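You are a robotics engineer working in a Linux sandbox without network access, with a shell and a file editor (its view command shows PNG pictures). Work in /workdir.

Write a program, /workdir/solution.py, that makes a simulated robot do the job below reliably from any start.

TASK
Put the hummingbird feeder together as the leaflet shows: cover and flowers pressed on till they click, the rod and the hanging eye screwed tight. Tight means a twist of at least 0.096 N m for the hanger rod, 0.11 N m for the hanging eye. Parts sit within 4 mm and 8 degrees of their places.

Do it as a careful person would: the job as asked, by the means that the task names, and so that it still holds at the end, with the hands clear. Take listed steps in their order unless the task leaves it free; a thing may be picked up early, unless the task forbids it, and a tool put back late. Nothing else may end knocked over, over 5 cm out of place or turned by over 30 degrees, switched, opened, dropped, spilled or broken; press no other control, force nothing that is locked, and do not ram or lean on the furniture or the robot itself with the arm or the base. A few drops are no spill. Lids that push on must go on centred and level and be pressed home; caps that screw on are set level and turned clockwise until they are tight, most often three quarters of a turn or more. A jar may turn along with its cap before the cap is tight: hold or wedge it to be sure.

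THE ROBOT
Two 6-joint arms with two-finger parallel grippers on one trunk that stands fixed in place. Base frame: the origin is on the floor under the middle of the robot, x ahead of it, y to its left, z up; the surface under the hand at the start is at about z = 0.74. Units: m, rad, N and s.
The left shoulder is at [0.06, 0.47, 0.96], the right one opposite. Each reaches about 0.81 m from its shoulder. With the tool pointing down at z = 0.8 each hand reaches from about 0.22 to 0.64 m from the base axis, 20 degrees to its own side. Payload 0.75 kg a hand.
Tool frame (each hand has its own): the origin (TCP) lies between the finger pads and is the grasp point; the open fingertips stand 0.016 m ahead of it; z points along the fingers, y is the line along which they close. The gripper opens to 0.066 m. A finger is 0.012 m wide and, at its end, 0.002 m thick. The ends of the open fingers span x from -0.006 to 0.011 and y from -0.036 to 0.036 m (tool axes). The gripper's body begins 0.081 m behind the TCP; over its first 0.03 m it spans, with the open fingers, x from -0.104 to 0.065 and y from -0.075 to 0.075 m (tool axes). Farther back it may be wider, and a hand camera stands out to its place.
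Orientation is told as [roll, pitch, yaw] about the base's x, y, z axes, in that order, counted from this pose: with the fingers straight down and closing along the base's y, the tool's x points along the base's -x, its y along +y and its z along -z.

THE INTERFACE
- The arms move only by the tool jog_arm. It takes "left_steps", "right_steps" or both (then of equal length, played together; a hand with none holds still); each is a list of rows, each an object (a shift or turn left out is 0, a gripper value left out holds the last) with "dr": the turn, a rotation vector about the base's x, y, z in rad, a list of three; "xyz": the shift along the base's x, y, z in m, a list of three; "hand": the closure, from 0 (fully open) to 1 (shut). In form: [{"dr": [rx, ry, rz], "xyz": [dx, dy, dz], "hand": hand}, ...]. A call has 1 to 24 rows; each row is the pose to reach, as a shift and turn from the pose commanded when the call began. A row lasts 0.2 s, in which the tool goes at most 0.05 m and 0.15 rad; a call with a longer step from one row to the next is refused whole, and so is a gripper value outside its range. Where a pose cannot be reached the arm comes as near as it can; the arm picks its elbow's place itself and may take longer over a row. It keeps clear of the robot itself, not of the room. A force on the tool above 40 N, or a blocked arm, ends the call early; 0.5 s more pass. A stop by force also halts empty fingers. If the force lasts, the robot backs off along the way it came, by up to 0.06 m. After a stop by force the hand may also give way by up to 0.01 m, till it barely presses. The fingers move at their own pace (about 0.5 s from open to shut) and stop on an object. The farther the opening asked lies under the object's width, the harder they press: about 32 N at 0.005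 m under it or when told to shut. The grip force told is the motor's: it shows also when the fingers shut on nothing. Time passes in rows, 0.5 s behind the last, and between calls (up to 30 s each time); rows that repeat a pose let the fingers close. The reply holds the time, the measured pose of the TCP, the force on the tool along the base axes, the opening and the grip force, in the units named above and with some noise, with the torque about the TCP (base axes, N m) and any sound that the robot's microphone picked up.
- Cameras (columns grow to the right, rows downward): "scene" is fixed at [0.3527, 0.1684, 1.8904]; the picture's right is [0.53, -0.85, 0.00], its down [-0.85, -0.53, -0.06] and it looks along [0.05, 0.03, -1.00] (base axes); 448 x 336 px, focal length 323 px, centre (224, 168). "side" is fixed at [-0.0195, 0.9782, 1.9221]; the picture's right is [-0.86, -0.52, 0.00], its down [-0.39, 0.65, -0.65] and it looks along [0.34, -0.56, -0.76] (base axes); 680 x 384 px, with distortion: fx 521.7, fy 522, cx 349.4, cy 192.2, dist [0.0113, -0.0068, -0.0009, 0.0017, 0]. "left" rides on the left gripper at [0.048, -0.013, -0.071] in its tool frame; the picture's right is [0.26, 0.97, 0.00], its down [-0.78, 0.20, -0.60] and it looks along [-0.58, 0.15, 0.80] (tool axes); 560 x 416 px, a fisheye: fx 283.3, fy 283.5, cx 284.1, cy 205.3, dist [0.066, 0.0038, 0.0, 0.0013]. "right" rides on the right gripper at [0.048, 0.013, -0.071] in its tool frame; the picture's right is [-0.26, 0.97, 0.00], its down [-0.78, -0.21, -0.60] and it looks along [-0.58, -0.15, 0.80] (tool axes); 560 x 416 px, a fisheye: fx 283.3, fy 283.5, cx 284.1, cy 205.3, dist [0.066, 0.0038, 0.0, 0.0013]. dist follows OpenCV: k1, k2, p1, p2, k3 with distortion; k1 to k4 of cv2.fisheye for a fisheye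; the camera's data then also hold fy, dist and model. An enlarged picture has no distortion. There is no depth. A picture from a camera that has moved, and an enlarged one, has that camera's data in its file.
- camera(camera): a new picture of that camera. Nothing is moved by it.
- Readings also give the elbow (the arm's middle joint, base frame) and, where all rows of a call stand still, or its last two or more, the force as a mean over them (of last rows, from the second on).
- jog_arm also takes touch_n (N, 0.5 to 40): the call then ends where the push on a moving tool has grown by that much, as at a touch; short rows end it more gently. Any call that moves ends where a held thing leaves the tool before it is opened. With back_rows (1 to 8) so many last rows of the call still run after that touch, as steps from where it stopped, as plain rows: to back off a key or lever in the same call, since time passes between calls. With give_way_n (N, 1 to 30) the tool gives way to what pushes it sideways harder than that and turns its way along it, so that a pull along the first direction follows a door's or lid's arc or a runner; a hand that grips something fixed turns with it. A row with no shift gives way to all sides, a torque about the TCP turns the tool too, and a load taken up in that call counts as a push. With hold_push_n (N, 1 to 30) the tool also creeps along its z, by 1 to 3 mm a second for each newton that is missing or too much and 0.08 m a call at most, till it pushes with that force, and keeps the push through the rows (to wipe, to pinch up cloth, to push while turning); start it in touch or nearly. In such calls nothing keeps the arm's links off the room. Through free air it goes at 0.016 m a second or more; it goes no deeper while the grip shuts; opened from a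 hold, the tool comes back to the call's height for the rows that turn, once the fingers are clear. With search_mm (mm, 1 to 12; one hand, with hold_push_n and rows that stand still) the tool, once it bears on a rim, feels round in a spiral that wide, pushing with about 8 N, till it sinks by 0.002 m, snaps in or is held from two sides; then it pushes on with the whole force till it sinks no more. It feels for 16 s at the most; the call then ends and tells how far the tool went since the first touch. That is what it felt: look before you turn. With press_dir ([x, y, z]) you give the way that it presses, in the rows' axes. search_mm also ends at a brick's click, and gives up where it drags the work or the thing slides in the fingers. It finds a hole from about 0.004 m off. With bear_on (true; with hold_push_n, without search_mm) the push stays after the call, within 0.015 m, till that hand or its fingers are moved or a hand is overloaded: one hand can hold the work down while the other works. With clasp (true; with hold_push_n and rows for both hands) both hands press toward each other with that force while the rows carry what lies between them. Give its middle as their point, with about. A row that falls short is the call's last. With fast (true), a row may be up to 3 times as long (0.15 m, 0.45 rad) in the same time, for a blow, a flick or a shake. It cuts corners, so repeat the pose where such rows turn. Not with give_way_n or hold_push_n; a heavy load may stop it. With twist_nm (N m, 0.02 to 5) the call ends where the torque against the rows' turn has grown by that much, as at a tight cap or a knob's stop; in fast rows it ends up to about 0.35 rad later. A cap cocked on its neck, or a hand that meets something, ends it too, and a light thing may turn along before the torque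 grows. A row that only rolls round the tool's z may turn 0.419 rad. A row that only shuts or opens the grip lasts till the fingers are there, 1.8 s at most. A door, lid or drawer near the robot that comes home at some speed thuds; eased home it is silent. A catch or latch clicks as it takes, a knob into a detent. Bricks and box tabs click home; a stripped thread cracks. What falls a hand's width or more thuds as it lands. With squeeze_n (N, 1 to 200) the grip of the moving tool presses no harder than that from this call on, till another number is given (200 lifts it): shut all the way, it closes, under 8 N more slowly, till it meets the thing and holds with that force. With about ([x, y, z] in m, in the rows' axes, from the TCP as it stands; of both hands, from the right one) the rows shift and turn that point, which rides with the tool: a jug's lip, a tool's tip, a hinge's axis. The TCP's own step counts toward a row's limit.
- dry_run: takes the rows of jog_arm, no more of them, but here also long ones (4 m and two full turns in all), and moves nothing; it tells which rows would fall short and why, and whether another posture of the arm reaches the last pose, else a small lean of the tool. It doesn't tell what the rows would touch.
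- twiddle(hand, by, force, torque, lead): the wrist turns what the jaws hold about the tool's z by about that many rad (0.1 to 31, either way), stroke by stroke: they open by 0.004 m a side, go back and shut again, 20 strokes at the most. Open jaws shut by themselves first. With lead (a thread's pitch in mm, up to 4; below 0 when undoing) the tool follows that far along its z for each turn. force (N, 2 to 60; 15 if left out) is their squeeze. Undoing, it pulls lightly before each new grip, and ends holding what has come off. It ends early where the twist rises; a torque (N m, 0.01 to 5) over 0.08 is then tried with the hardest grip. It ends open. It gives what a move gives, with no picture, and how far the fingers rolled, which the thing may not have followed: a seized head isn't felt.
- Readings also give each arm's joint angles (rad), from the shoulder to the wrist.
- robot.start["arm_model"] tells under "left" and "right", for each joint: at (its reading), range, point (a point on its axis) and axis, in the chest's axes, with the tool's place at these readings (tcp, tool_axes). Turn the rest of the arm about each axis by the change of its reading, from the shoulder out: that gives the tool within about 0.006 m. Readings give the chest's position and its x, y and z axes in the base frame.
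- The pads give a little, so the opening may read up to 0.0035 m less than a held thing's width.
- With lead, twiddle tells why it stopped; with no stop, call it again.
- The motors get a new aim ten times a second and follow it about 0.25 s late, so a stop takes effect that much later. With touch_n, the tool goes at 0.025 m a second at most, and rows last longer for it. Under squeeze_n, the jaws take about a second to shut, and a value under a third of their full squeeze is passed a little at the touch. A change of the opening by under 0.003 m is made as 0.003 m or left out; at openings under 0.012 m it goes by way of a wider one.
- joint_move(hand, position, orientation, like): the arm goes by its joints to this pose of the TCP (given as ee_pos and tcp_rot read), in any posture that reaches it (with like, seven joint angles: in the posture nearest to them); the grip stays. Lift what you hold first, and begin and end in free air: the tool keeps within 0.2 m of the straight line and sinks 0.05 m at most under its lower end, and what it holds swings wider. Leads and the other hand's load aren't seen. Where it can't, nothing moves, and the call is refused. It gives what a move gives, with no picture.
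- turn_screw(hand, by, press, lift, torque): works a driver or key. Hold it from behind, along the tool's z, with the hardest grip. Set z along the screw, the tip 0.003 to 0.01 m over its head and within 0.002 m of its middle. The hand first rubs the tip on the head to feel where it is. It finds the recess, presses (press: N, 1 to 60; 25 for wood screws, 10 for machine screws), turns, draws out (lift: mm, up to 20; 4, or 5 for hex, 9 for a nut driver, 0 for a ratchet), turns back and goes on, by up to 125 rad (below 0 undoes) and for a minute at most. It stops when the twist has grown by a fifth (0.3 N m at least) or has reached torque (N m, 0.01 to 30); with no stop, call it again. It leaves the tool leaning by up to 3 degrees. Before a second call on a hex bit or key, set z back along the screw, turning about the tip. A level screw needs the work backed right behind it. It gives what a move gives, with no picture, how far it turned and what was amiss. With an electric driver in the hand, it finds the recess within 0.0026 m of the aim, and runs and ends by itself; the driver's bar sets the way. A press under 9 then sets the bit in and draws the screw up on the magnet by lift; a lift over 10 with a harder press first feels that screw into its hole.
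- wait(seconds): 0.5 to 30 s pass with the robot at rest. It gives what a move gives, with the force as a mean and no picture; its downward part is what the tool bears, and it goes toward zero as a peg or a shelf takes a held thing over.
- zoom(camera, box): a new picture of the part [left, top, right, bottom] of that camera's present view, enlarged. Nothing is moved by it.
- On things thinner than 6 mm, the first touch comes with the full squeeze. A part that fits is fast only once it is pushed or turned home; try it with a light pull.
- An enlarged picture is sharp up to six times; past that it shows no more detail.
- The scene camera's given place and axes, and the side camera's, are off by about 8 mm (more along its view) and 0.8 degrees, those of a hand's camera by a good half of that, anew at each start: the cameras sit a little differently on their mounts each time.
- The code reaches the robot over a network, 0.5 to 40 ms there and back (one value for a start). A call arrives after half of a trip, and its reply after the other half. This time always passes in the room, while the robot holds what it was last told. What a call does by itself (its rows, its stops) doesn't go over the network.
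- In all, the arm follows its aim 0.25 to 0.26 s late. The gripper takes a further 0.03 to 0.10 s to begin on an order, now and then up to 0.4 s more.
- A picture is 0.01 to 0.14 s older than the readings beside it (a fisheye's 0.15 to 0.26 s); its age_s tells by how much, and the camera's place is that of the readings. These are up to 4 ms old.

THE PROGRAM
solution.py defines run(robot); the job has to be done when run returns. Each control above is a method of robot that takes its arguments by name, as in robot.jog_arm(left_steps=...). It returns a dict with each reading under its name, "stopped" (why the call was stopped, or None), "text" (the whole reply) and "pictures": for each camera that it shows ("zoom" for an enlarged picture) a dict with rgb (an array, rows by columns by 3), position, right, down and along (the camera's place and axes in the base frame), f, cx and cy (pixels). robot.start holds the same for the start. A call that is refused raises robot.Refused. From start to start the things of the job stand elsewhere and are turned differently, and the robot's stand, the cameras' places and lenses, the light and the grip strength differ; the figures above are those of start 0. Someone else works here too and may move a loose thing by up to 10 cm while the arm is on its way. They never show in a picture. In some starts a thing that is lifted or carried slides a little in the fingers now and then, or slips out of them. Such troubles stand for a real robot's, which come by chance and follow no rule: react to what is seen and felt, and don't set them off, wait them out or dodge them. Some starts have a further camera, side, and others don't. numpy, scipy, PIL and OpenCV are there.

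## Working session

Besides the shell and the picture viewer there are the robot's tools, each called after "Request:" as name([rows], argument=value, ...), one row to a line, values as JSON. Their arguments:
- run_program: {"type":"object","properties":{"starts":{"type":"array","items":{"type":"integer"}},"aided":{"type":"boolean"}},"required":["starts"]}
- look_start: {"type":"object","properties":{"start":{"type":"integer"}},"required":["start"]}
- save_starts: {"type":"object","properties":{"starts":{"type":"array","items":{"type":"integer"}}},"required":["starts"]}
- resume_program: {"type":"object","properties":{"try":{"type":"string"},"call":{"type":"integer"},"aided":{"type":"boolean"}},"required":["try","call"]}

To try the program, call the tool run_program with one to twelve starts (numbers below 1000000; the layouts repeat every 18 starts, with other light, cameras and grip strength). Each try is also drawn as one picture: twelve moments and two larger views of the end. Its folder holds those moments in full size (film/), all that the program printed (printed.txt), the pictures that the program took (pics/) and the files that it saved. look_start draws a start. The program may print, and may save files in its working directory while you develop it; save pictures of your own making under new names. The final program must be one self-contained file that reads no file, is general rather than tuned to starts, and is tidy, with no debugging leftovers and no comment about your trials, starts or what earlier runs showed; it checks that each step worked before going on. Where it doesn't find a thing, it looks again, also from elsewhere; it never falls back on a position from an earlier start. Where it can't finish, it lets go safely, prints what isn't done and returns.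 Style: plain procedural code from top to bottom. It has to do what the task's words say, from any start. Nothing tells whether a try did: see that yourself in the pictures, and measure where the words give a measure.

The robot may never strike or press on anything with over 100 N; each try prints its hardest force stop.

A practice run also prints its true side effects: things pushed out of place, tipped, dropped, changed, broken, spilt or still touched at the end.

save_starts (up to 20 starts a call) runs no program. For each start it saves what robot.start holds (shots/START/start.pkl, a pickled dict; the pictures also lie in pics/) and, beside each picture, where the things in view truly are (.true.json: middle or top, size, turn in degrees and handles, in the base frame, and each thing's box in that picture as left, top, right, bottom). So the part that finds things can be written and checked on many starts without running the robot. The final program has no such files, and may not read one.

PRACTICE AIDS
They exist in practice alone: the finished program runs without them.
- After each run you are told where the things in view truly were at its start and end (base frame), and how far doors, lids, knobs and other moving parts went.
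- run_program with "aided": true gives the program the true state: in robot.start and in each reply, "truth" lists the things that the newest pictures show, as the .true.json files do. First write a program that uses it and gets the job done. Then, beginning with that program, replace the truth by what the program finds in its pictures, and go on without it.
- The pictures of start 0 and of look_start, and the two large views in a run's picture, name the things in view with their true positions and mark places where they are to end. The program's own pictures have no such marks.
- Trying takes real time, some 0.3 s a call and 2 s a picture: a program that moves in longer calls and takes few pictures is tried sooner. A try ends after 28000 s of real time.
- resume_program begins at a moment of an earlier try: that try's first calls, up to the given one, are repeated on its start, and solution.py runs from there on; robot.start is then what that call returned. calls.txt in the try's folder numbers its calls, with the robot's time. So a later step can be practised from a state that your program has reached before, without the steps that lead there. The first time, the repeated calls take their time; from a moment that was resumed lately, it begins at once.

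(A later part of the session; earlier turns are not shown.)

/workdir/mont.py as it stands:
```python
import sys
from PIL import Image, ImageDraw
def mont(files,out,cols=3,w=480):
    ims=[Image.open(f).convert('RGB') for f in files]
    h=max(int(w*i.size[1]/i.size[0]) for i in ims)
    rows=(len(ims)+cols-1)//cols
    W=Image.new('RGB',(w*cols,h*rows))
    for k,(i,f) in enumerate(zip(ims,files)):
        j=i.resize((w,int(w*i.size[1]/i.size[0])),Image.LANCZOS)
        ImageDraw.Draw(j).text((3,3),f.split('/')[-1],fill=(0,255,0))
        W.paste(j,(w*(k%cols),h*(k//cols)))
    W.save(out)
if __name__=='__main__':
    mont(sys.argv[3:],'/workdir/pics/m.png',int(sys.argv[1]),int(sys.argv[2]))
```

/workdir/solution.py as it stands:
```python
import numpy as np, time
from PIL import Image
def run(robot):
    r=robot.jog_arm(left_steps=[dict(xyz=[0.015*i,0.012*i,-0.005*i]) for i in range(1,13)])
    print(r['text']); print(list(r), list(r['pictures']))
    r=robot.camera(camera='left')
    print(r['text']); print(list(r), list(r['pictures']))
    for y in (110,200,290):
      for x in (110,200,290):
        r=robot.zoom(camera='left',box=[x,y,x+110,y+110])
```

View /workdir/pics/m.png

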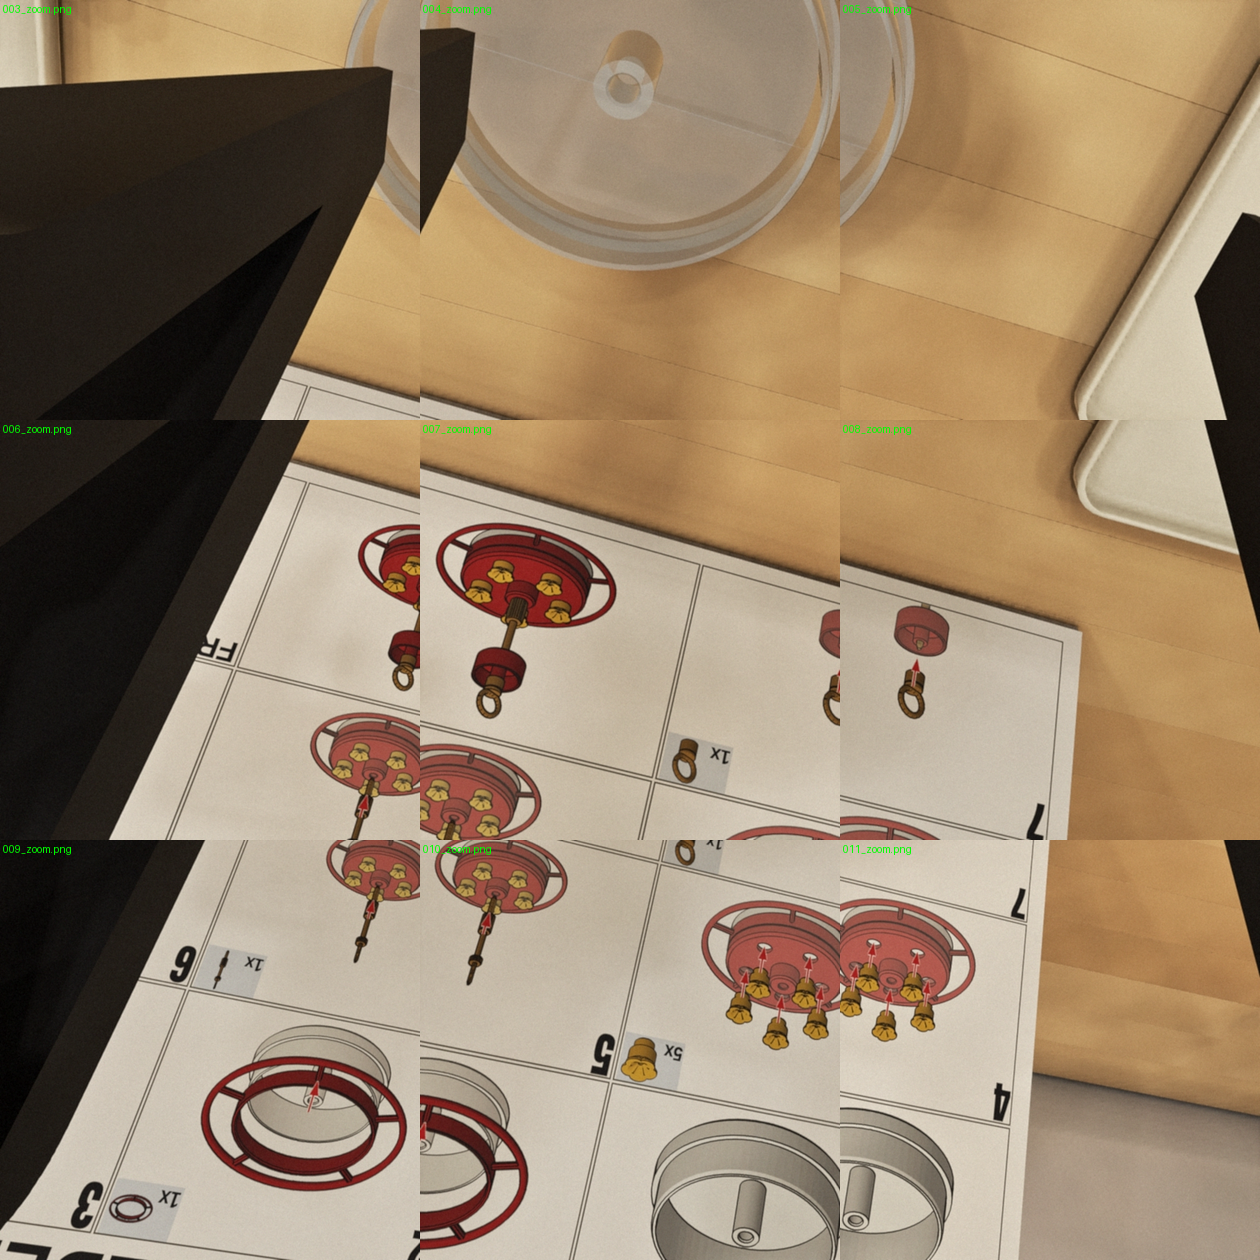

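```bash
cd /workdir; mkdir -p dev; cat > dev/lib0.py <<'E'
import numpy as np, pickle, time, cv2
from scipy.spatial.transform import Rotation as Rot
R0=np.diag([-1.,1,-1])
SH={'left':np.array([.06,.47,.96]),'right':np.array([.06,-.47,.96])}
class G: pass
S=G(); S.log=[]
def call(name,**k):
    r=getattr(S.robot,name)(**k)
    if 'left_ee_pos' in r: S.r=r
    S.log.append((name,k,{a:(b if a!='pictures' else {c:{e:f for e,f in d.items() if e!='rgb'} for c,d in b.items()}) for a,b in r.items()}))
    return r
def begin(robot):
    S.robot=robot; S.r=robot.start; S.log=[('start',{}, {a:b for a,b in robot.start.items() if a!='pictures'})]
def save():
    pickle.dump(S.log,open('log.pkl','wb'))
def pose(h):
    return np.array(S.r[h+'_ee_pos']), Rot.from_euler('xyz',S.r[h+'_tcp_rot']).as_matrix()@R0
def ori(yaw=0,tilt=0,az=None):
    # yaw of the tool, then a lean of the fingertips towards the azimuth az
    if az is None: az=yaw
    return Rot.from_rotvec(-tilt*np.array([-np.sin(az),np.cos(az),0])).as_matrix()@Rot.from_euler('z',yaw).as_matrix()@R0
def rows(d,w,v=.04,a=.12,hold=0,hand=None):
    n=int(max(1,np.ceil(np.linalg.norm(d)/v),np.ceil(np.linalg.norm(w)/a)))
    out=[dict(xyz=list(map(float,d*min(i,n)/n)),dr=list(map(float,w*min(i,n)/n))) for i in range(1,n+1+hold)]
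    if hand is not None:
        for o in out: o['hand']=hand
    return out
def goto(h,p,R,v=.04,a=.12,fix=0,**k):
    for it in range(1+fix):
        while True:
            p0,Ra=pose(h); d=np.array(p)-p0; w=Rot.from_matrix(R@Ra.T).as_rotvec()
            n=max(np.linalg.norm(d)/v,np.linalg.norm(w)/a)
            f=min(1,22/max(n,1e-9))
            r=call('jog_arm',**{h+'_steps':rows(d*f,w*f,v,a,hold=1)},**k)
            if r['stopped']: print('STOP',r['stopped']); return r
            if f==1: break
    return r
def grip(h,c,**k):
    return call('jog_arm',**{h+'_steps':[dict(hand=c)]},**k)
def truth(name):
    return [t for t in S.robot.start['truth'] if name in t['name']]
def az(h,p): return np.arctan2(p[1]-SH[h][1],p[0]-SH[h][0])
def project(pic,P):
    P=np.atleast_2d(P); M=np.array([pic['right'],pic['down'],pic['along']]); X=(P-pic['position'])@M.T
    if pic.get('model')=='fisheye':
        r=np.hypot(X[:,0],X[:,1]); th=np.arctan2(r,X[:,2]); k=pic['dist']; t2=th*th
        d=th*(1+t2*(k[0]+t2*(k[1]+t2*(k[2]+t2*k[3]))))/np.maximum(r,1e-12)
        return np.c_[pic['cx']+pic['f']*X[:,0]*d,pic['cy']+pic['fy']*X[:,1]*d]
    return np.c_[pic['cx']+pic['f']*X[:,0]/X[:,2],pic['cy']+pic.get('fy',pic['f'])*X[:,1]/X[:,2]]
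def zoom_at(cam,pic,P,half):
    u,v=project(pic,P)[0]; H,W=pic['rgb'].shape[:2]
    u=min(max(u,half),W-half); v=min(max(v,half),H-half)
    return call('zoom',camera=cam,box=[int(u-half),int(v-half),int(u+half),int(v+half)])
E
cat > dev/e1.py <<'E'
def run(robot):
    begin(robot)
    def view(h,name,off,yaw,tilt,half,k=0):
        c=np.array(truth(name)[k]['centre'])
        R=ori(yaw,tilt)
        p=c-R@np.array(off)
        r=goto(h,p,R,fix=1)
        print(name,np.round(pose(h)[0]-p,4), r['text'].split('chest')[-1][60:])
        call('wait',seconds=.5)
        pic=call('camera',camera=h)['pictures'][h]
        zoom_at(h,pic,c,half)
    view('left','bowl',[0,0,.12],0,0.3,150)
    view('left','bowl',[0,0,.10],-.3,0.6,150)
    goto('left',[.45,.45,.95],ori())
    view('left','ring',[0,0,.16],0,0.2,150)
    view('left','rod',[0,0,.08],0,0.3,140)
    view('left','rod',[0,0,.08],0,0.8,140)
    goto('left',[.45,.45,.95],ori())
    view('right','cover',[0,0,.11],0.7,0.5,150)
    goto('right',[.45,-.2,.95],ori())
    view('right','moat',[0,0,.07],0.4,0.6,70)
    goto('right',[.4,-.2,.95],ori())
    view('right','eye',[0,0,.07],0.7,0.5,70)
    view('right','flower',[0,0,.06],0.7,0.5,60,2)
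    view('right','flower',[0,0,.06],0.7,0.0,60,2)
    goto('right',[.4,-.2,.95],ori())
    for c in (1,.7):
        grip('right',c); call('wait',seconds=.5); call('camera',camera='right')
    save()
E
cat dev/lib0.py dev/e1.py > solution.py
```

```text
(no output)
```

Request:
run_program(starts=[0], aided=true)

```text
start 0: the program ran to its end; ended at 56 s after 61 calls; force stops 0; side effects: none; picture: runs/004_start0/film.png
truly, at the start (base frame, m): nectar bowl middle [0.559, 0.286, 0.757], turned -135.0 degrees; perch ring middle [0.45, 0.585, 0.751], turned -90.0 degrees; ant moat middle [0.693, -0.178, 0.752], turned 27.0 degrees; feeder cover middle [0.565, 0.023, 0.757], turned -94.0 degrees; feeding flower middle [0.364, 0.07, 0.754], turned -90.0 degrees; feeding flower middle [0.364, 0.008, 0.754], turned -90.0 degrees; feeding flower middle [0.364, -0.054, 0.754], turned -90.0 degrees; feeding flower middle [0.447, 0.099, 0.754], turned -168.0 degrees; feeding flower middle [0.55, 0.13, 0.75], turned 11.0 degrees; hanger rod middle [0.618, 0.606, 0.753], turned -180.0 degrees; hanging eye middle [0.422, -0.117, 0.765], turned -90.0 degrees; cream parts tray middle [0.482, -0.025, 0.747], turned -90.0 degrees
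truly, at the end (base frame, m): nectar bowl middle [0.559, 0.286, 0.757], turned -135.0 degrees; perch ring middle [0.45, 0.585, 0.751], turned -90.0 degrees; ant moat middle [0.693, -0.178, 0.752], turned 27.0 degrees; feeder cover middle [0.565, 0.023, 0.757], turned -94.0 degrees; feeding flower middle [0.364, 0.07, 0.754], turned -90.0 degrees; feeding flower middle [0.364, 0.008, 0.754], turned -90.0 degrees; feeding flower middle [0.364, -0.054, 0.754], turned -90.0 degrees; feeding flower middle [0.447, 0.099, 0.754], turned -168.0 degrees; feeding flower middle [0.55, 0.13, 0.75], turned 11.0 degrees; hanger rod middle [0.618, 0.606, 0.753], turned -180.0 degrees; hanging eye middle [0.422, -0.117, 0.765], turned -90.0 degrees; cream parts tray middle [0.49, 0.596, 0.747], turned -90.0 degrees; cream parts tray middle [0.482, -0.025, 0.747], turned -90.0 degrees; hummingbird feeder leaflet middle [0.814, 0.287, 0.873], turned -92.0 degrees
truly, parts that move: trash can lid turns from 0 (shut) to 94 (open) degrees: -0 at the start, -0 to -0 on the way, -0 at the end
bowl [ 0.0011 -0.0008  0.0002] 
bowl [0.0017 0.0002 0.0024] 
ring [ 0.0003 -0.0002  0.002 ] 
rod [0.001  0.0003 0.0006] 
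rod [ 0.0004 -0.0002 -0.0014] 
cover [0.0014 0.001  0.0014] 
moat [ 0.0027 -0.0027  0.0001] 
eye [-0.0027 -0.0027 -0.0052] 
flower [0.0005 0.     0.0004] 
flower [ 0.0002  0.0005 -0.0029]
```

```bash
cd /workdir; d=$(ls -d runs/*|tail -1); ls $d $d/pics | grep -v json | tr '\n' ' '; python3 mont.py 4 360 $d/pics/0[0-9][1-9]_*.png $d/pics/0[1-9]0_*.png
```

```text
runs/004_start0: calls.txt film film.png log.pkl pics printed.txt solution.py  runs/004_start0/pics: 000_left.png 000_right.png 000_scene.png 000_side.png 004_left.png 005_zoom.png 010_left.png 011_zoom.png 017_left.png 018_zoom.png 023_left.png 024_zoom.png 028_left.png 029_zoom.png 035_right.png 036_zoom.png 042_right.png 043_zoom.png 049_right.png 050_zoom.png 055_right.png 056_zoom.png 061_right.png 062_zoom.png 066_right.png 070_right.png 
```

View /workdir/pics/m.png

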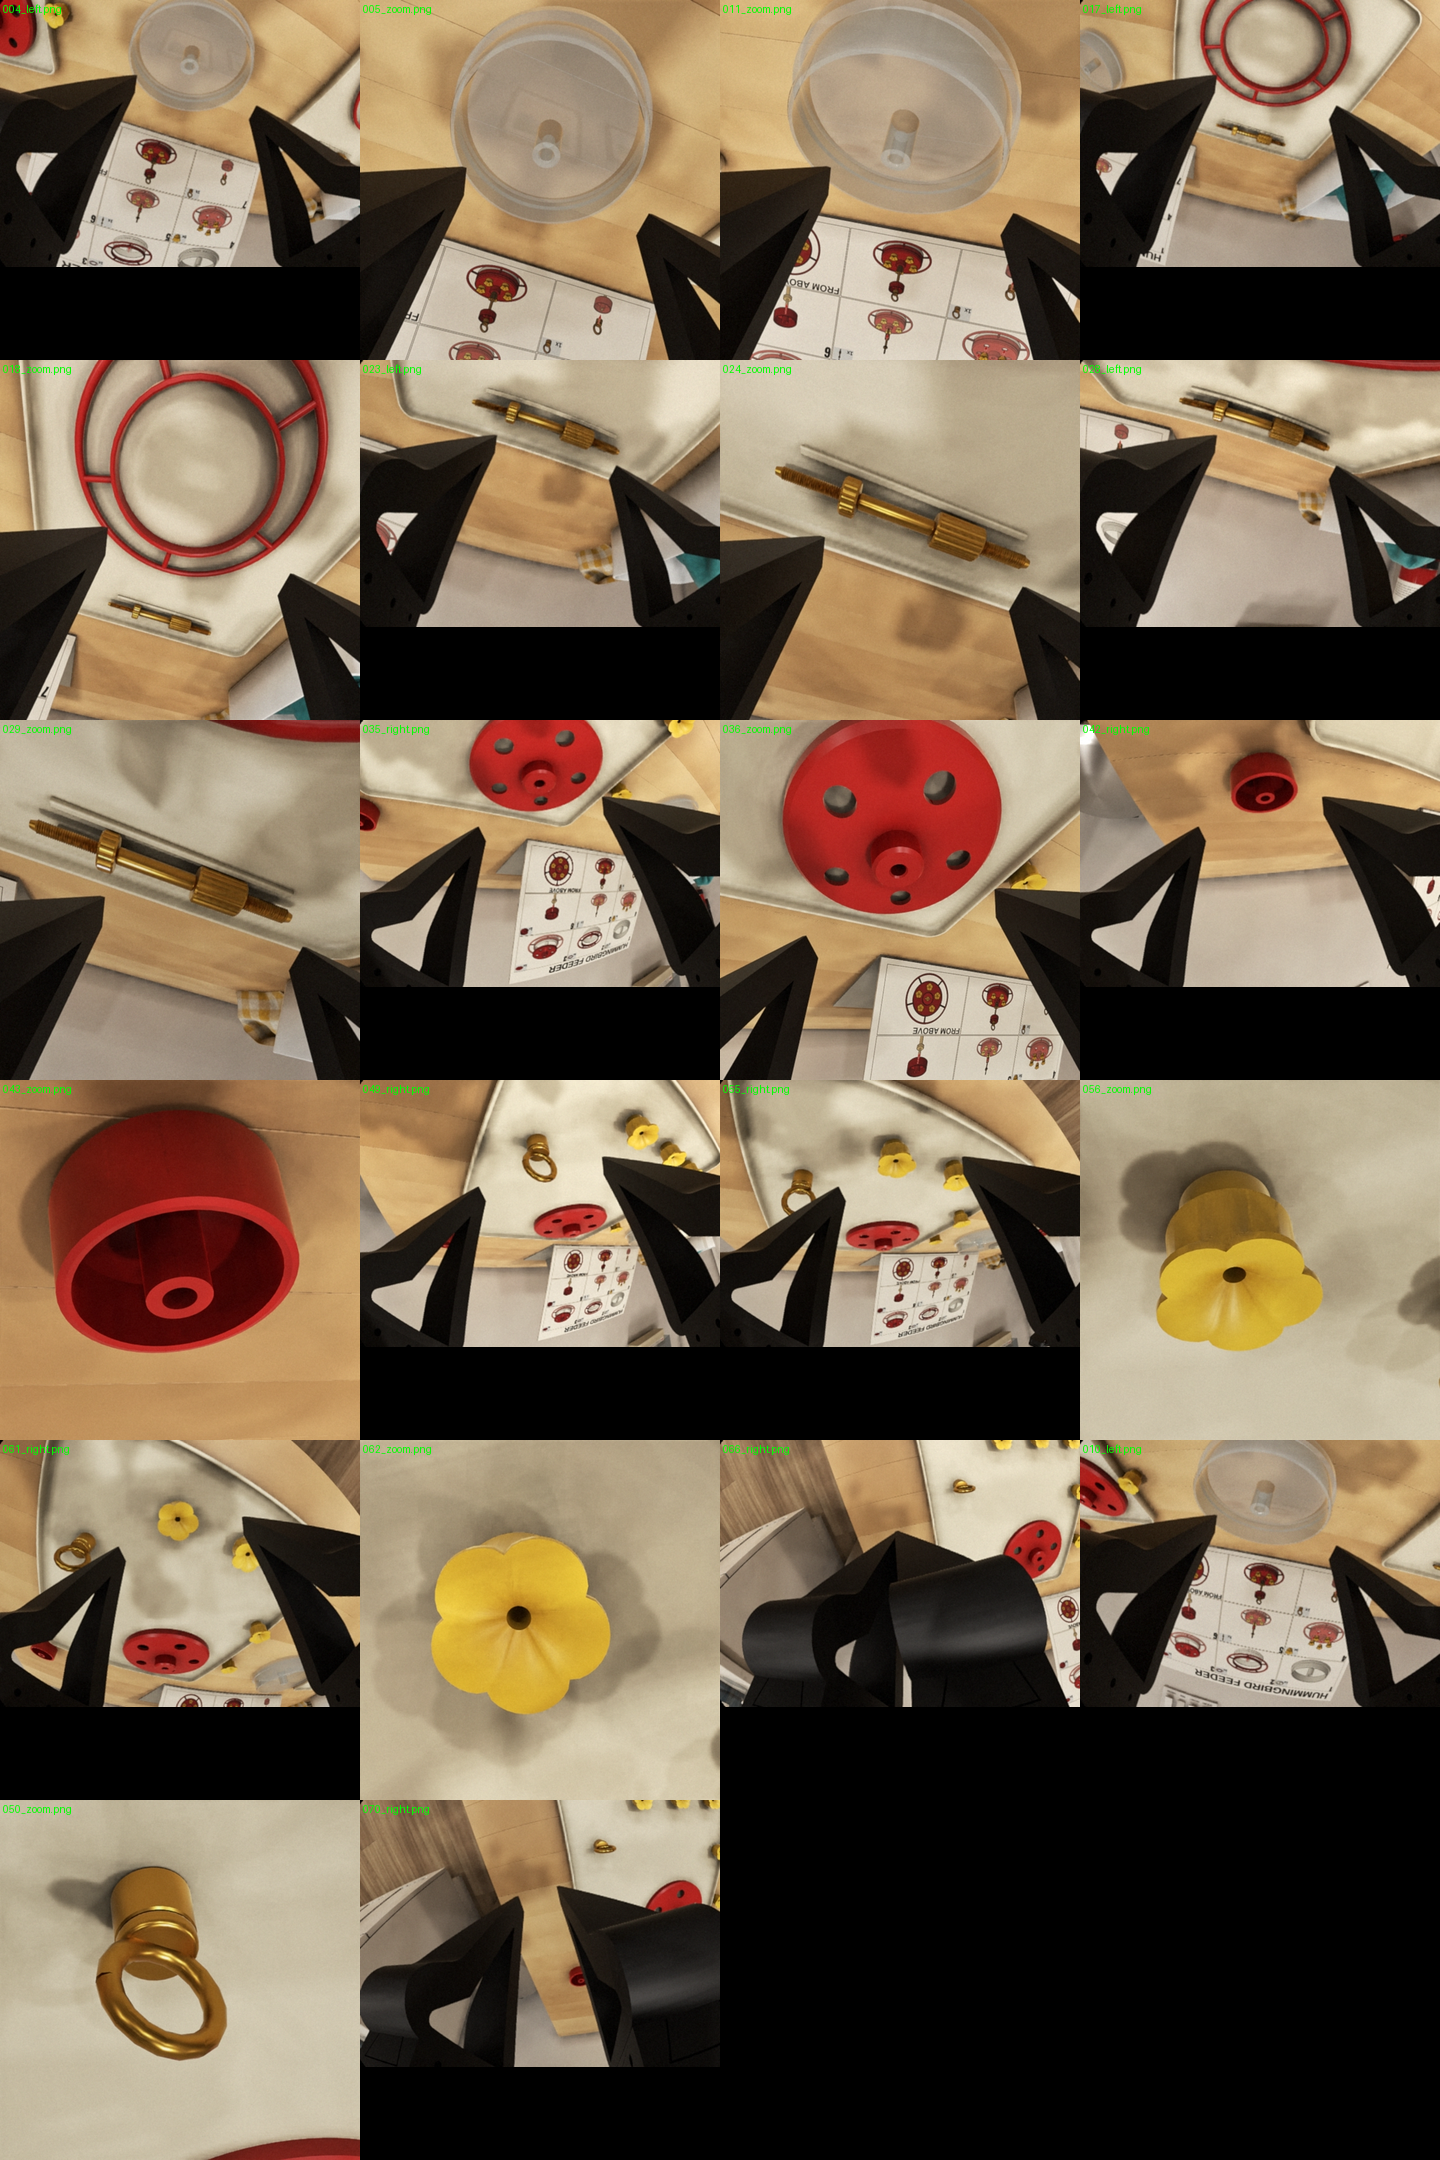

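```bash
cd /workdir; cat >> dev/lib0.py <<'E'
def ik_ok(h,p,R,margin=.015):
    w=np.array(p)-R[:,2]*0.2-SH[h]
    return .2<np.linalg.norm(w)<.606-margin
E
cat > dev/e2.py <<'E'
def run(robot):
    begin(robot)
    rng=np.random.default_rng(1)
    for h,c0 in (('right',np.array([.44,.0,.75])),('left',np.array([.47,.08,.75]))):
        o='left' if h=='right' else 'right'
        goto(o,[.3,.5*(1 if o=='left' else -1),1.0],ori())
        n=0
        while n<36:
            a=az(h,c0)
            R=ori(a+rng.uniform(-1.6,1.6),rng.uniform(0,.75),a+rng.uniform(-1.2,1.2))
            p=c0+rng.uniform(-1,1,3)*[.06,.06,0]-R@np.array([-.03,0,rng.uniform(.10,.2)])
            if not ik_ok(h,p,R) or p[2]<.85: continue
            n+=1
            r=goto(h,p,R)
            pic=call('camera',camera=h)['pictures'][h]
        goto(h,[.35,.3*(1 if h=='left' else -1),1.0],ori())
    save()
E
cat dev/lib0.py dev/e2.py > solution.py
```

```text
(no output)
```

Request:
run_program(starts=[0,18,3])

```text
start 0: the program ran to its end; ended at 225 s after 150 calls; force stops 0; side effects: none; picture: runs/005_start0/film.png
truly, at the start (base frame, m): nectar bowl middle [0.559, 0.286, 0.757], turned -135.0 degrees; perch ring middle [0.45, 0.585, 0.751], turned -90.0 degrees; ant moat middle [0.693, -0.178, 0.752], turned 27.0 degrees; feeder cover middle [0.565, 0.023, 0.757], turned -94.0 degrees; feeding flower middle [0.364, 0.07, 0.754], turned -90.0 degrees; feeding flower middle [0.364, 0.008, 0.754], turned -90.0 degrees; feeding flower middle [0.364, -0.054, 0.754], turned -90.0 degrees; feeding flower middle [0.447, 0.099, 0.754], turned -168.0 degrees; feeding flower middle [0.55, 0.13, 0.75], turned 11.0 degrees; hanger rod middle [0.618, 0.606, 0.753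], turned -180.0 degrees; hanging eye middle [0.422, -0.117, 0.765], turned -90.0 degrees; cream parts tray middle [0.482, -0.025, 0.747], turned -90.0 degrees
truly, at the end (base frame, m): nectar bowl middle [0.559, 0.286, 0.757], turned -135.0 degrees; perch ring middle [0.45, 0.585, 0.751], turned -90.0 degrees; ant moat middle [0.693, -0.178, 0.752], turned 27.0 degrees; feeder cover middle [0.565, 0.023, 0.757], turned -94.0 degrees; feeding flower middle [0.364, 0.07, 0.754], turned -90.0 degrees; feeding flower middle [0.364, 0.008, 0.754], turned -90.0 degrees; feeding flower middle [0.364, -0.054, 0.754], turned -90.0 degrees; feeding flower middle [0.447, 0.099, 0.754], turned -168.0 degrees; feeding flower middle [0.55, 0.13, 0.75], turned 11.0 degrees; hanger rod middle [0.618, 0.606, 0.753], turned -180.0 degrees; hanging eye middle [0.422, -0.117, 0.765], turned -90.0 degrees; cream parts tray middle [0.49, 0.596, 0.747], turned -90.0 degrees; cream parts tray middle [0.482, -0.025, 0.747], turned -90.0 degrees

start 18: the program ran to its end; ended at 220 s after 150 calls; force stops 0; side effects: none; picture: runs/005_start18/film.png
truly, at the start (base frame, m): nectar bowl middle [0.559, 0.286, 0.757], turned -135.0 degrees; perch ring middle [0.45, 0.585, 0.751], turned -90.0 degrees; ant moat middle [0.693, -0.178, 0.752], turned 27.0 degrees; feeder cover middle [0.565, 0.023, 0.757], turned -94.0 degrees; feeding flower middle [0.364, 0.07, 0.754], turned -90.0 degrees; feeding flower middle [0.364, 0.008, 0.754], turned -90.0 degrees; feeding flower middle [0.364, -0.054, 0.754], turned -90.0 degrees; feeding flower middle [0.447, 0.099, 0.754], turned -168.0 degrees; feeding flower middle [0.55, 0.13, 0.75], turned 11.0 degrees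; hanger rod middle [0.618, 0.606, 0.753], turned -180.0 degrees; hanging eye middle [0.422, -0.117, 0.765], turned -90.0 degrees; cream parts tray middle [0.482, -0.025, 0.747], turned -90.0 degrees; cream parts tray middle [0.49, 0.596, 0.747], turned -90.0 degrees; hummingbird feeder leaflet middle [0.814, 0.287, 0.873], turned -92.0 degrees
truly, at the end (base frame, m): nectar bowl middle [0.559, 0.286, 0.757], turned -135.0 degrees; perch ring middle [0.45, 0.585, 0.751], turned -90.0 degrees; ant moat middle [0.693, -0.178, 0.752], turned 27.0 degrees; feeder cover middle [0.565, 0.023, 0.757], turned -94.0 degrees; feeding flower middle [0.364, 0.07, 0.754], turned -90.0 degrees; feeding flower middle [0.364, 0.008, 0.754], turned -90.0 degrees; feeding flower middle [0.364, -0.054, 0.754], turned -90.0 degrees; feeding flower middle [0.447, 0.099, 0.754], turned -168.0 degrees; feeding flower middle [0.55, 0.13, 0.75], turned 11.0 degrees; hanger rod middle [0.618, 0.606, 0.753], turned -180.0 degrees; hanging eye middle [0.422, -0.117, 0.765], turned -90.0 degrees; cream parts tray middle [0.49, 0.596, 0.747], turned -90.0 degrees; cream parts tray middle [0.482, -0.025, 0.747], turned -90.0 degrees

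start 3: the program ran to its end; ended at 216 s after 150 calls; force stops 0; side effects: none; picture: runs/005_start3/film.png
truly, at the start (base frame, m): nectar bowl middle [0.455, 0.247, 0.757], turned -6.0 degrees; perch ring middle [0.432, 0.519, 0.751], turned -85.0 degrees; ant moat middle [0.588, -0.133, 0.756], turned 172.0 degrees; feeder cover middle [0.548, 0.003, 0.757], turned -43.0 degrees; feeding flower middle [0.347, 0.002, 0.754], turned -82.0 degrees; feeding flower middle [0.355, -0.059, 0.754], turned -82.0 degrees; feeding flower middle [0.363, -0.121, 0.754], turned -82.0 degrees; feeding flower middle [0.404, 0.039, 0.754], turned -38.0 degrees; feeding flower middle [0.407, -0.02, 0.754], turned 30.0 degrees; hanger rod middle [0.598, 0.554, 0.753], turned -175.0 degrees; hanging eye middle [0.429, -0.175, 0.765], turned -82.0 degrees; cream parts tray middle [0.477, -0.076, 0.747], turned -82.0 degrees; cream parts tray middle [0.471, 0.534, 0.747], turned -85.0 degrees
truly, at the end (base frame, m): nectar bowl middle [0.455, 0.247, 0.757], turned -6.0 degrees; perch ring middle [0.432, 0.519, 0.751], turned -85.0 degrees; ant moat middle [0.588, -0.133, 0.756], turned 172.0 degrees; feeder cover middle [0.548, 0.003, 0.757], turned -43.0 degrees; feeding flower middle [0.347, 0.002, 0.754], turned -82.0 degrees; feeding flower middle [0.355, -0.059, 0.754], turned -82.0 degrees; feeding flower middle [0.363, -0.121, 0.754], turned -82.0 degrees; feeding flower middle [0.404, 0.039, 0.754], turned -38.0 degrees; feeding flower middle [0.407, -0.02, 0.754], turned 30.0 degrees; hanger rod middle [0.598, 0.554, 0.753], turned -175.0 degrees; hanging eye middle [0.429, -0.175, 0.765], turned -82.0 degrees; cream parts tray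 middle [0.471, 0.534, 0.747], turned -85.0 degrees
```

```bash
cd /workdir; ls runs; python3 mont.py 2 700 runs/004_start0/pics/{036,056,011,043}_zoom.png
```

```text
002_start0
003_start0
004_start0
005_start0
005_start18
005_start3
```

View /workdir/pics/m.png

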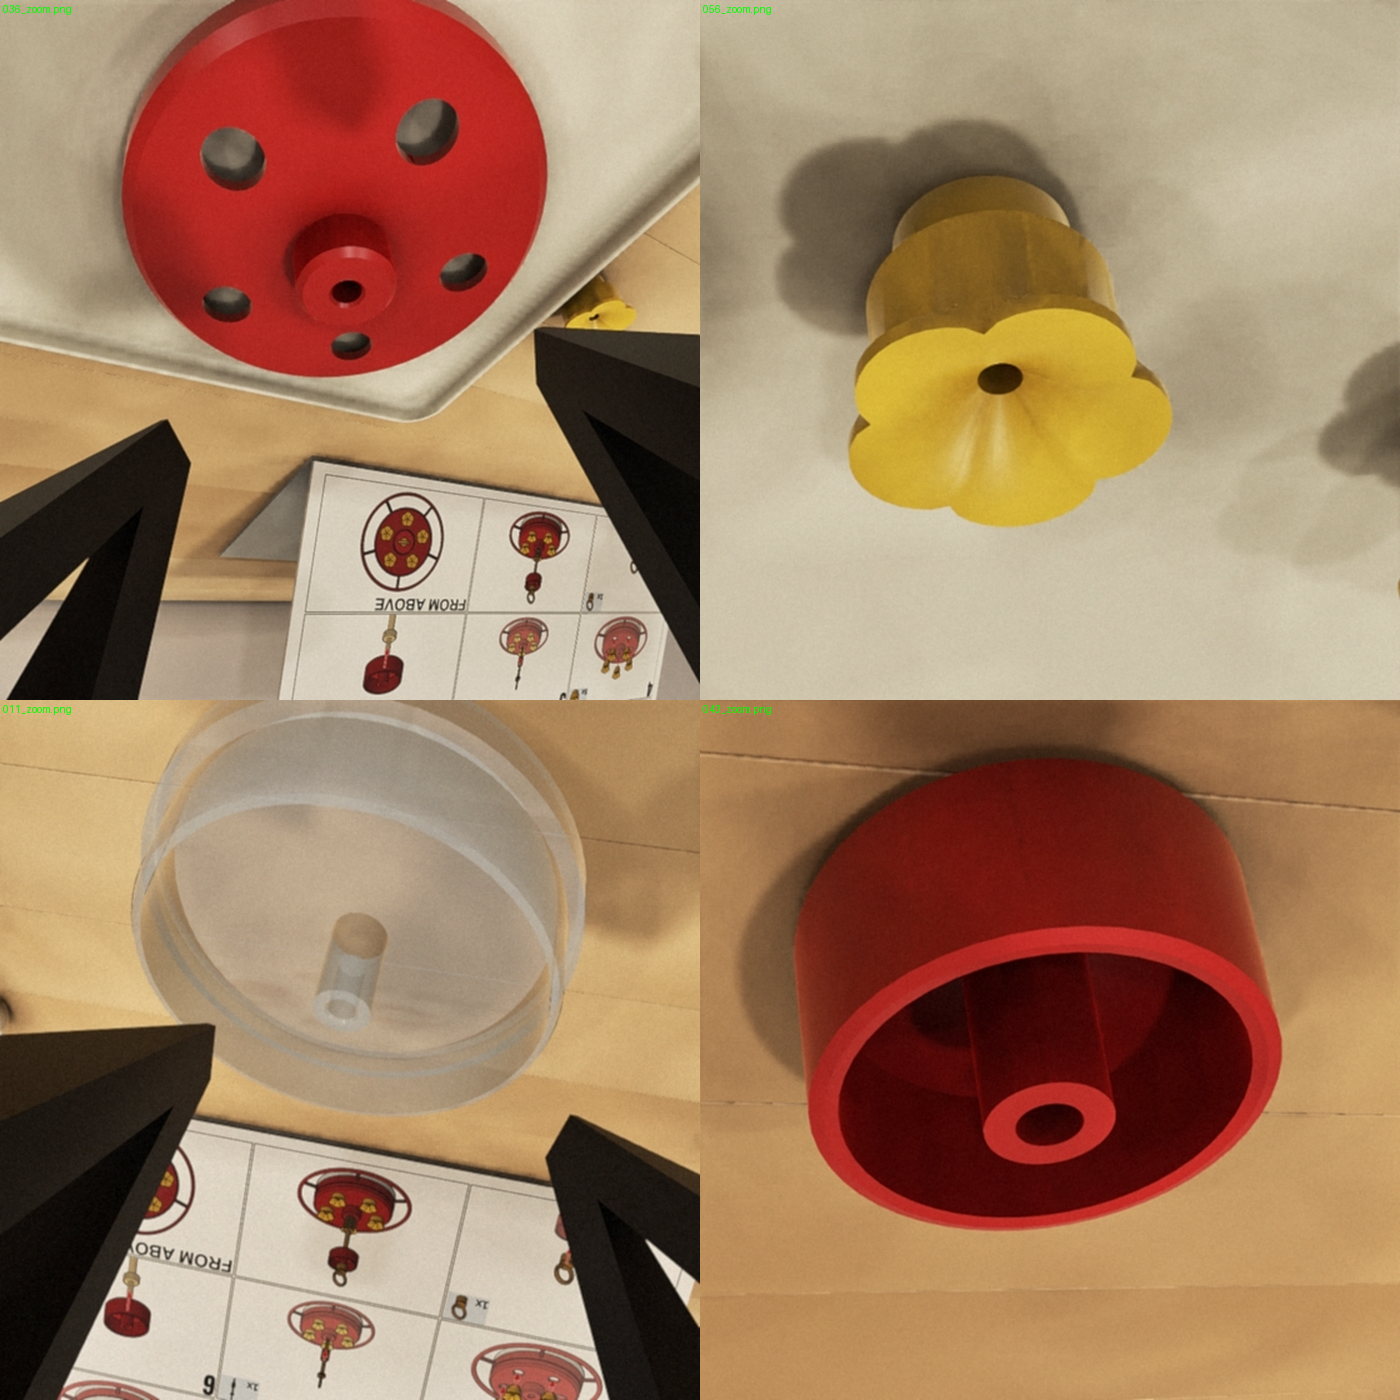

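```bash
cd /workdir; cat > dev/ana0.py <<'E'
import numpy as np, cv2, json, pickle, glob, sys
from scipy.spatial.transform import Rotation as Rot
from scipy.optimize import least_squares
sys.path.insert(0,'/workdir/dev')
from lib0 import project,R0
np.set_printoptions(precision=4,suppress=True,linewidth=170)
def load(run):
    log=pickle.load(open(run+'/log.pkl','rb'))
    files=sorted(f for f in glob.glob(run+'/pics/*.png') if not f.split('/')[-1].startswith('000'))
    out=[];last=log[0][2];k=0
    for name,a,r in log[1:]:
        if 'left_ee_pos' in r: last=r
        for c,p in r.get('pictures',{}).items():
            p=dict(p); p['file']=files[k]; assert c in files[k],(c,files[k]); k+=1
            p['rgb']=cv2.imread(p['file'])[:,:,::-1].copy(); p['cam']=a.get('camera'); p['kind']=c; p['read']=last; p['truth']=r.get('truth')
            out.append(p)
    return log,out
def truths(s):
    th={}
    for f in glob.glob(f'/workdir/shots/{s%18}/pics/*.true.json'):
        for t in json.load(open(f))['things']:
            th[(t['name'],tuple(t['centre']))]=t
    return list(th.values())
def moved(p,x):
    q=dict(p); R=Rot.from_rotvec(x[:3]).as_matrix()
    for k in ('right','down','along'): q[k]=R@p[k]
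    q['position']=p['position']+x[3:]
    return q
E
cat > dev/ana1.py <<'E'
from ana0 import *
run=sys.argv[1]; s=int(run.split('start')[1])
log,pics=load(run); T=truths(s)
F=np.array([t['centre'] for t in T if 'flower' in t['name']])+[0,0,.008]
C=np.array([t['centre'] for t in T if 'cover' in t['name'] or 'moat' in t['name']])
for p in pics:
    im=p['rgb'].astype(float); r,g,b=im[...,0],im[...,1],im[...,2]
    m=((g>.68*r)&(b<.42*g)&(r>90)).astype(np.uint8)
    n,l,st,c=cv2.connectedComponentsWithStats(m)
    c=c[1:][st[1:,4]>60]
    uv=project(p,F)
    best=None
    for i in range(len(F)):
        for j in range(len(c)):
            d=c[j]-uv[i]
            if np.linalg.norm(d)>45: continue
            D=np.linalg.norm(uv[:,None]+d-c[None],axis=2)
            sc=np.minimum(D.min(1),15).sum()+.1*np.linalg.norm(d)
            if best is None or sc<best[0]: best=(sc,D)
    if best is None: continue
    D=best[1]; ok=D.min(1)<15; j=D.argmin(1)[ok]
    if ok.sum()<4: continue
    f=lambda x:np.r_[(project(moved(p,x),F[ok])-c[j]).ravel(),x[:3]*5,x[3:]*50]
    o=least_squares(f,np.zeros(6),loss='soft_l1')
    h=p['cam']; tcp=np.array(p['read'][h+'_ee_pos']); R=Rot.from_rotvec(o.x[:3]).as_matrix()
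    print(h,ok.sum(),np.round(np.degrees(o.x[:3]),1),np.round(1000*(p['position']+o.x[3:]+R@(tcp-p['position'])-tcp),1),np.round(np.abs(o.fun).max(),1),p['read'][h+'_joint angles'])
E
cd dev; python3 ana1.py ../runs/005_start0
```

```text
right 4 [ 0.5 -0.3  1.1] [-0.6  0.6  2.1] 0.1 [1.073, 0.26, 0.0, 2.124, -1.325, 0.119, 2.569]
right 4 [ 0.6 -0.3  1.9] [-0.1  6.7  1.5] 0.5 [0.78, 0.789, 0.0, 0.735, 0.016, 1.641, -1.435]
right 4 [-1.8  2.1  3.4] [11.8  3.3 15.6] 1.9 [0.798, 0.787, 0.0, 1.059, 0.148, 1.204, -0.443]
right 4 [-1.3 -3.4  0.8] [-2.9  5.  14.3] 1.0 [0.443, 0.63, 0.0, 1.456, 0.763, 1.063, -1.965]
right 5 [0.6 1.9 2. ] [2.6 4.  3.6] 0.8 [1.23, 0.283, 0.0, 1.85, -0.775, 0.726, 0.134]
right 4 [3.2 1.6 1.5] [11.4 -6.1 -4.2] 2.6 [0.78, 0.668, 0.0, 1.096, 0.309, 1.232, 0.929]
right 4 [-0.  -0.5  2.1] [0.6 7.7 4.3] 0.4 [0.85, 0.789, 0.0, 0.874, 0.051, 1.508, -1.1]
right 4 [ 0.4 -1.3  1.6] [1.2 1.4 0.4] 0.8 [1.157, 0.789, 0.0, 0.871, -0.319, 1.51, 1.311]
right 5 [ 1.7 -0.2  0.9] [ 6.6 -0.4  0.9] 0.6 [0.838, 0.414, 0.0, 1.712, 0.421, 0.585, 0.033]
right 5 [0.9 0.1 0.9] [ 8.5 -0.8  2.3] 3.6 [0.778, 0.243, 0.0, 1.965, 0.613, 0.522, 0.187]
right 5 [-0.5 -1.6  1. ] [-0.3  4.8  1.7] 9.8 [1.009, 0.611, 0.0, 1.068, -0.103, 1.354, 1.374]
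right 4 [ 5.2  1.7 -1.3] [ 0.7 -0.3 -8.2] 1.5 [0.663, 0.644, 0.0, 1.412, 0.635, 0.808, -1.491]
right 4 [-0.1 -2.1  1.9] [0.  1.2 1. ] 0.8 [1.166, 0.646, 0.0, 1.312, -0.365, 1.028, 1.787]
right 4 [ 0.3 -0.7  1.9] [-0.3  6.9  0.3] 7.9 [0.967, 0.648, 0.0, 1.134, -0.325, 1.176, -0.684]
right 4 [1.6 2.1 1.8] [ 5.6 -1.4  4. ] 0.9 [1.194, 0.553, 0.0, 1.564, -0.649, 0.894, 1.897]
right 5 [ 0.6 -0.2  0.6] [-0.4  1.5  3.6] 0.6 [0.609, 0.405, 0.0, 1.536, 0.401, 0.925, -1.99]
right 5 [ 1.2 -0.4  1.2] [ 7.6 -1.9 -1.1] 0.9 [0.681, 0.473, 0.0, 1.799, 1.038, 0.611, -0.07]
right 5 [-2.6 -0.2  1.9] [ 2.5  0.7 16.4] 4.6 [0.799, 0.471, 0.0, 1.822, 0.644, 0.398, -0.969]
right 5 [1.3 1.1 1.7] [6.7 1.6 3.1] 1.0 [1.194, 0.559, 0.0, 1.265, -0.391, 1.21, 0.813]
right 5 [-1.6 -1.2  1.6] [4.5 5.8 3.9] 2.2 [1.044, 0.494, 0.0, 1.632, -0.003, 0.539, 1.162]
right 4 [-0.1 -0.2  2.5] [1.4 7.7 4.4] 0.9 [0.805, 0.831, 0.0, 0.833, 0.012, 1.52, -1.484]
right 4 [1.4 1.1 0.7] [ 8.8 -4.3 -4. ] 0.5 [0.602, 0.387, 0.0, 1.95, 1.108, 0.611, 0.131]
right 4 [1.5 0.8 1.5] [ 8.2  2.2 -1. ] 0.5 [0.777, 0.609, 0.0, 1.082, 0.066, 1.393, -0.028]
right 5 [-0.1 -0.5  0.8] [1.2 4.1 4.5] 1.3 [0.571, 0.244, 0.0, 1.873, 0.534, 0.771, -2.004]
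right 5 [8.5 4.5 0.9] [ 13.3  -6.8 -13.1] 1.7 [0.918, 0.417, 0.0, 1.674, -0.077, 0.644, -0.084]
right 4 [-0.3  0.9  2.2] [5.7 9.2 2.3] 6.9 [0.716, 0.904, 0.0, 0.778, 0.089, 1.438, -0.963]
right 4 [ 2.3 -0.6  1.4] [ 5.  -1.6 -1.9] 0.7 [0.932, 0.457, 0.0, 1.522, -0.014, 0.843, 0.869]
right 4 [0.4 1.5 1.9] [7.8 5.7 4.3] 0.5 [0.97, 0.543, 0.0, 1.248, -0.319, 1.22, -0.227]
right 5 [4.8 1.1 0.7] [ -1.4   1.5 -11.5] 1.3 [1.07, 0.564, 0.0, 1.428, -0.508, 0.923, -0.915]
right 5 [-1.1 -1.   2.2] [1.  9.8 5.3] 7.4 [0.892, 0.618, 0.0, 1.065, -0.065, 1.326, -0.569]
right 4 [2.8 2.1 1.7] [10.8 -0.2 -0.7] 0.9 [0.819, 0.36, 0.0, 1.688, 0.119, 0.86, -0.063]
left 4 [-3.6  1.4  4. ] [ 0.3 -3.2  7.9] 0.3 [0.539, 0.391, 0.0, 1.607, 0.456, 1.007, -0.785]
left 4 [2.1 5.3 2. ] [-1.6 -8.8  6.9] 1.3 [1.121, 0.552, 0.0, 1.447, -0.45, 1.098, 0.108]
left 4 [-2.9  2.3  3.3] [-7.4  3.5  0.2] 1.0 [0.932, 0.586, 0.0, 1.281, -0.169, 1.159, -1.312]
left 4 [-3.5  3.2  3.7] [ 8.8 -2.2  6.4] 0.8 [0.276, 0.314, 0.0, 1.895, 0.831, 0.822, -1.447]
left 4 [-3.   1.7  4.2] [ 4.6 -4.4  6.6] 0.4 [0.501, 0.34, 0.0, 1.747, 0.429, 0.888, -0.377]
left 4 [-6.7 -0.2  3.5] [-3.2  4.3 -0.3] 3.1 [0.639, 0.583, 0.0, 1.318, -0.023, 1.166, -0.126]
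left 4 [-3.5  2.2  3.6] [ 0.5 -4.3  3.2] 0.5 [0.55, 0.442, 0.0, 1.382, 0.213, 1.248, -0.686]
left 4 [-1.9  0.7  3.9] [3.1 1.8 0.7] 0.3 [1.283, 0.468, 0.0, 1.724, -0.901, 0.967, 1.552]
left 4 [-2.7  3.3  2.8] [10.4  3.   9.5] 6.5 [0.927, 0.756, 0.0, 0.806, -0.103, 1.534, 1.333]
```

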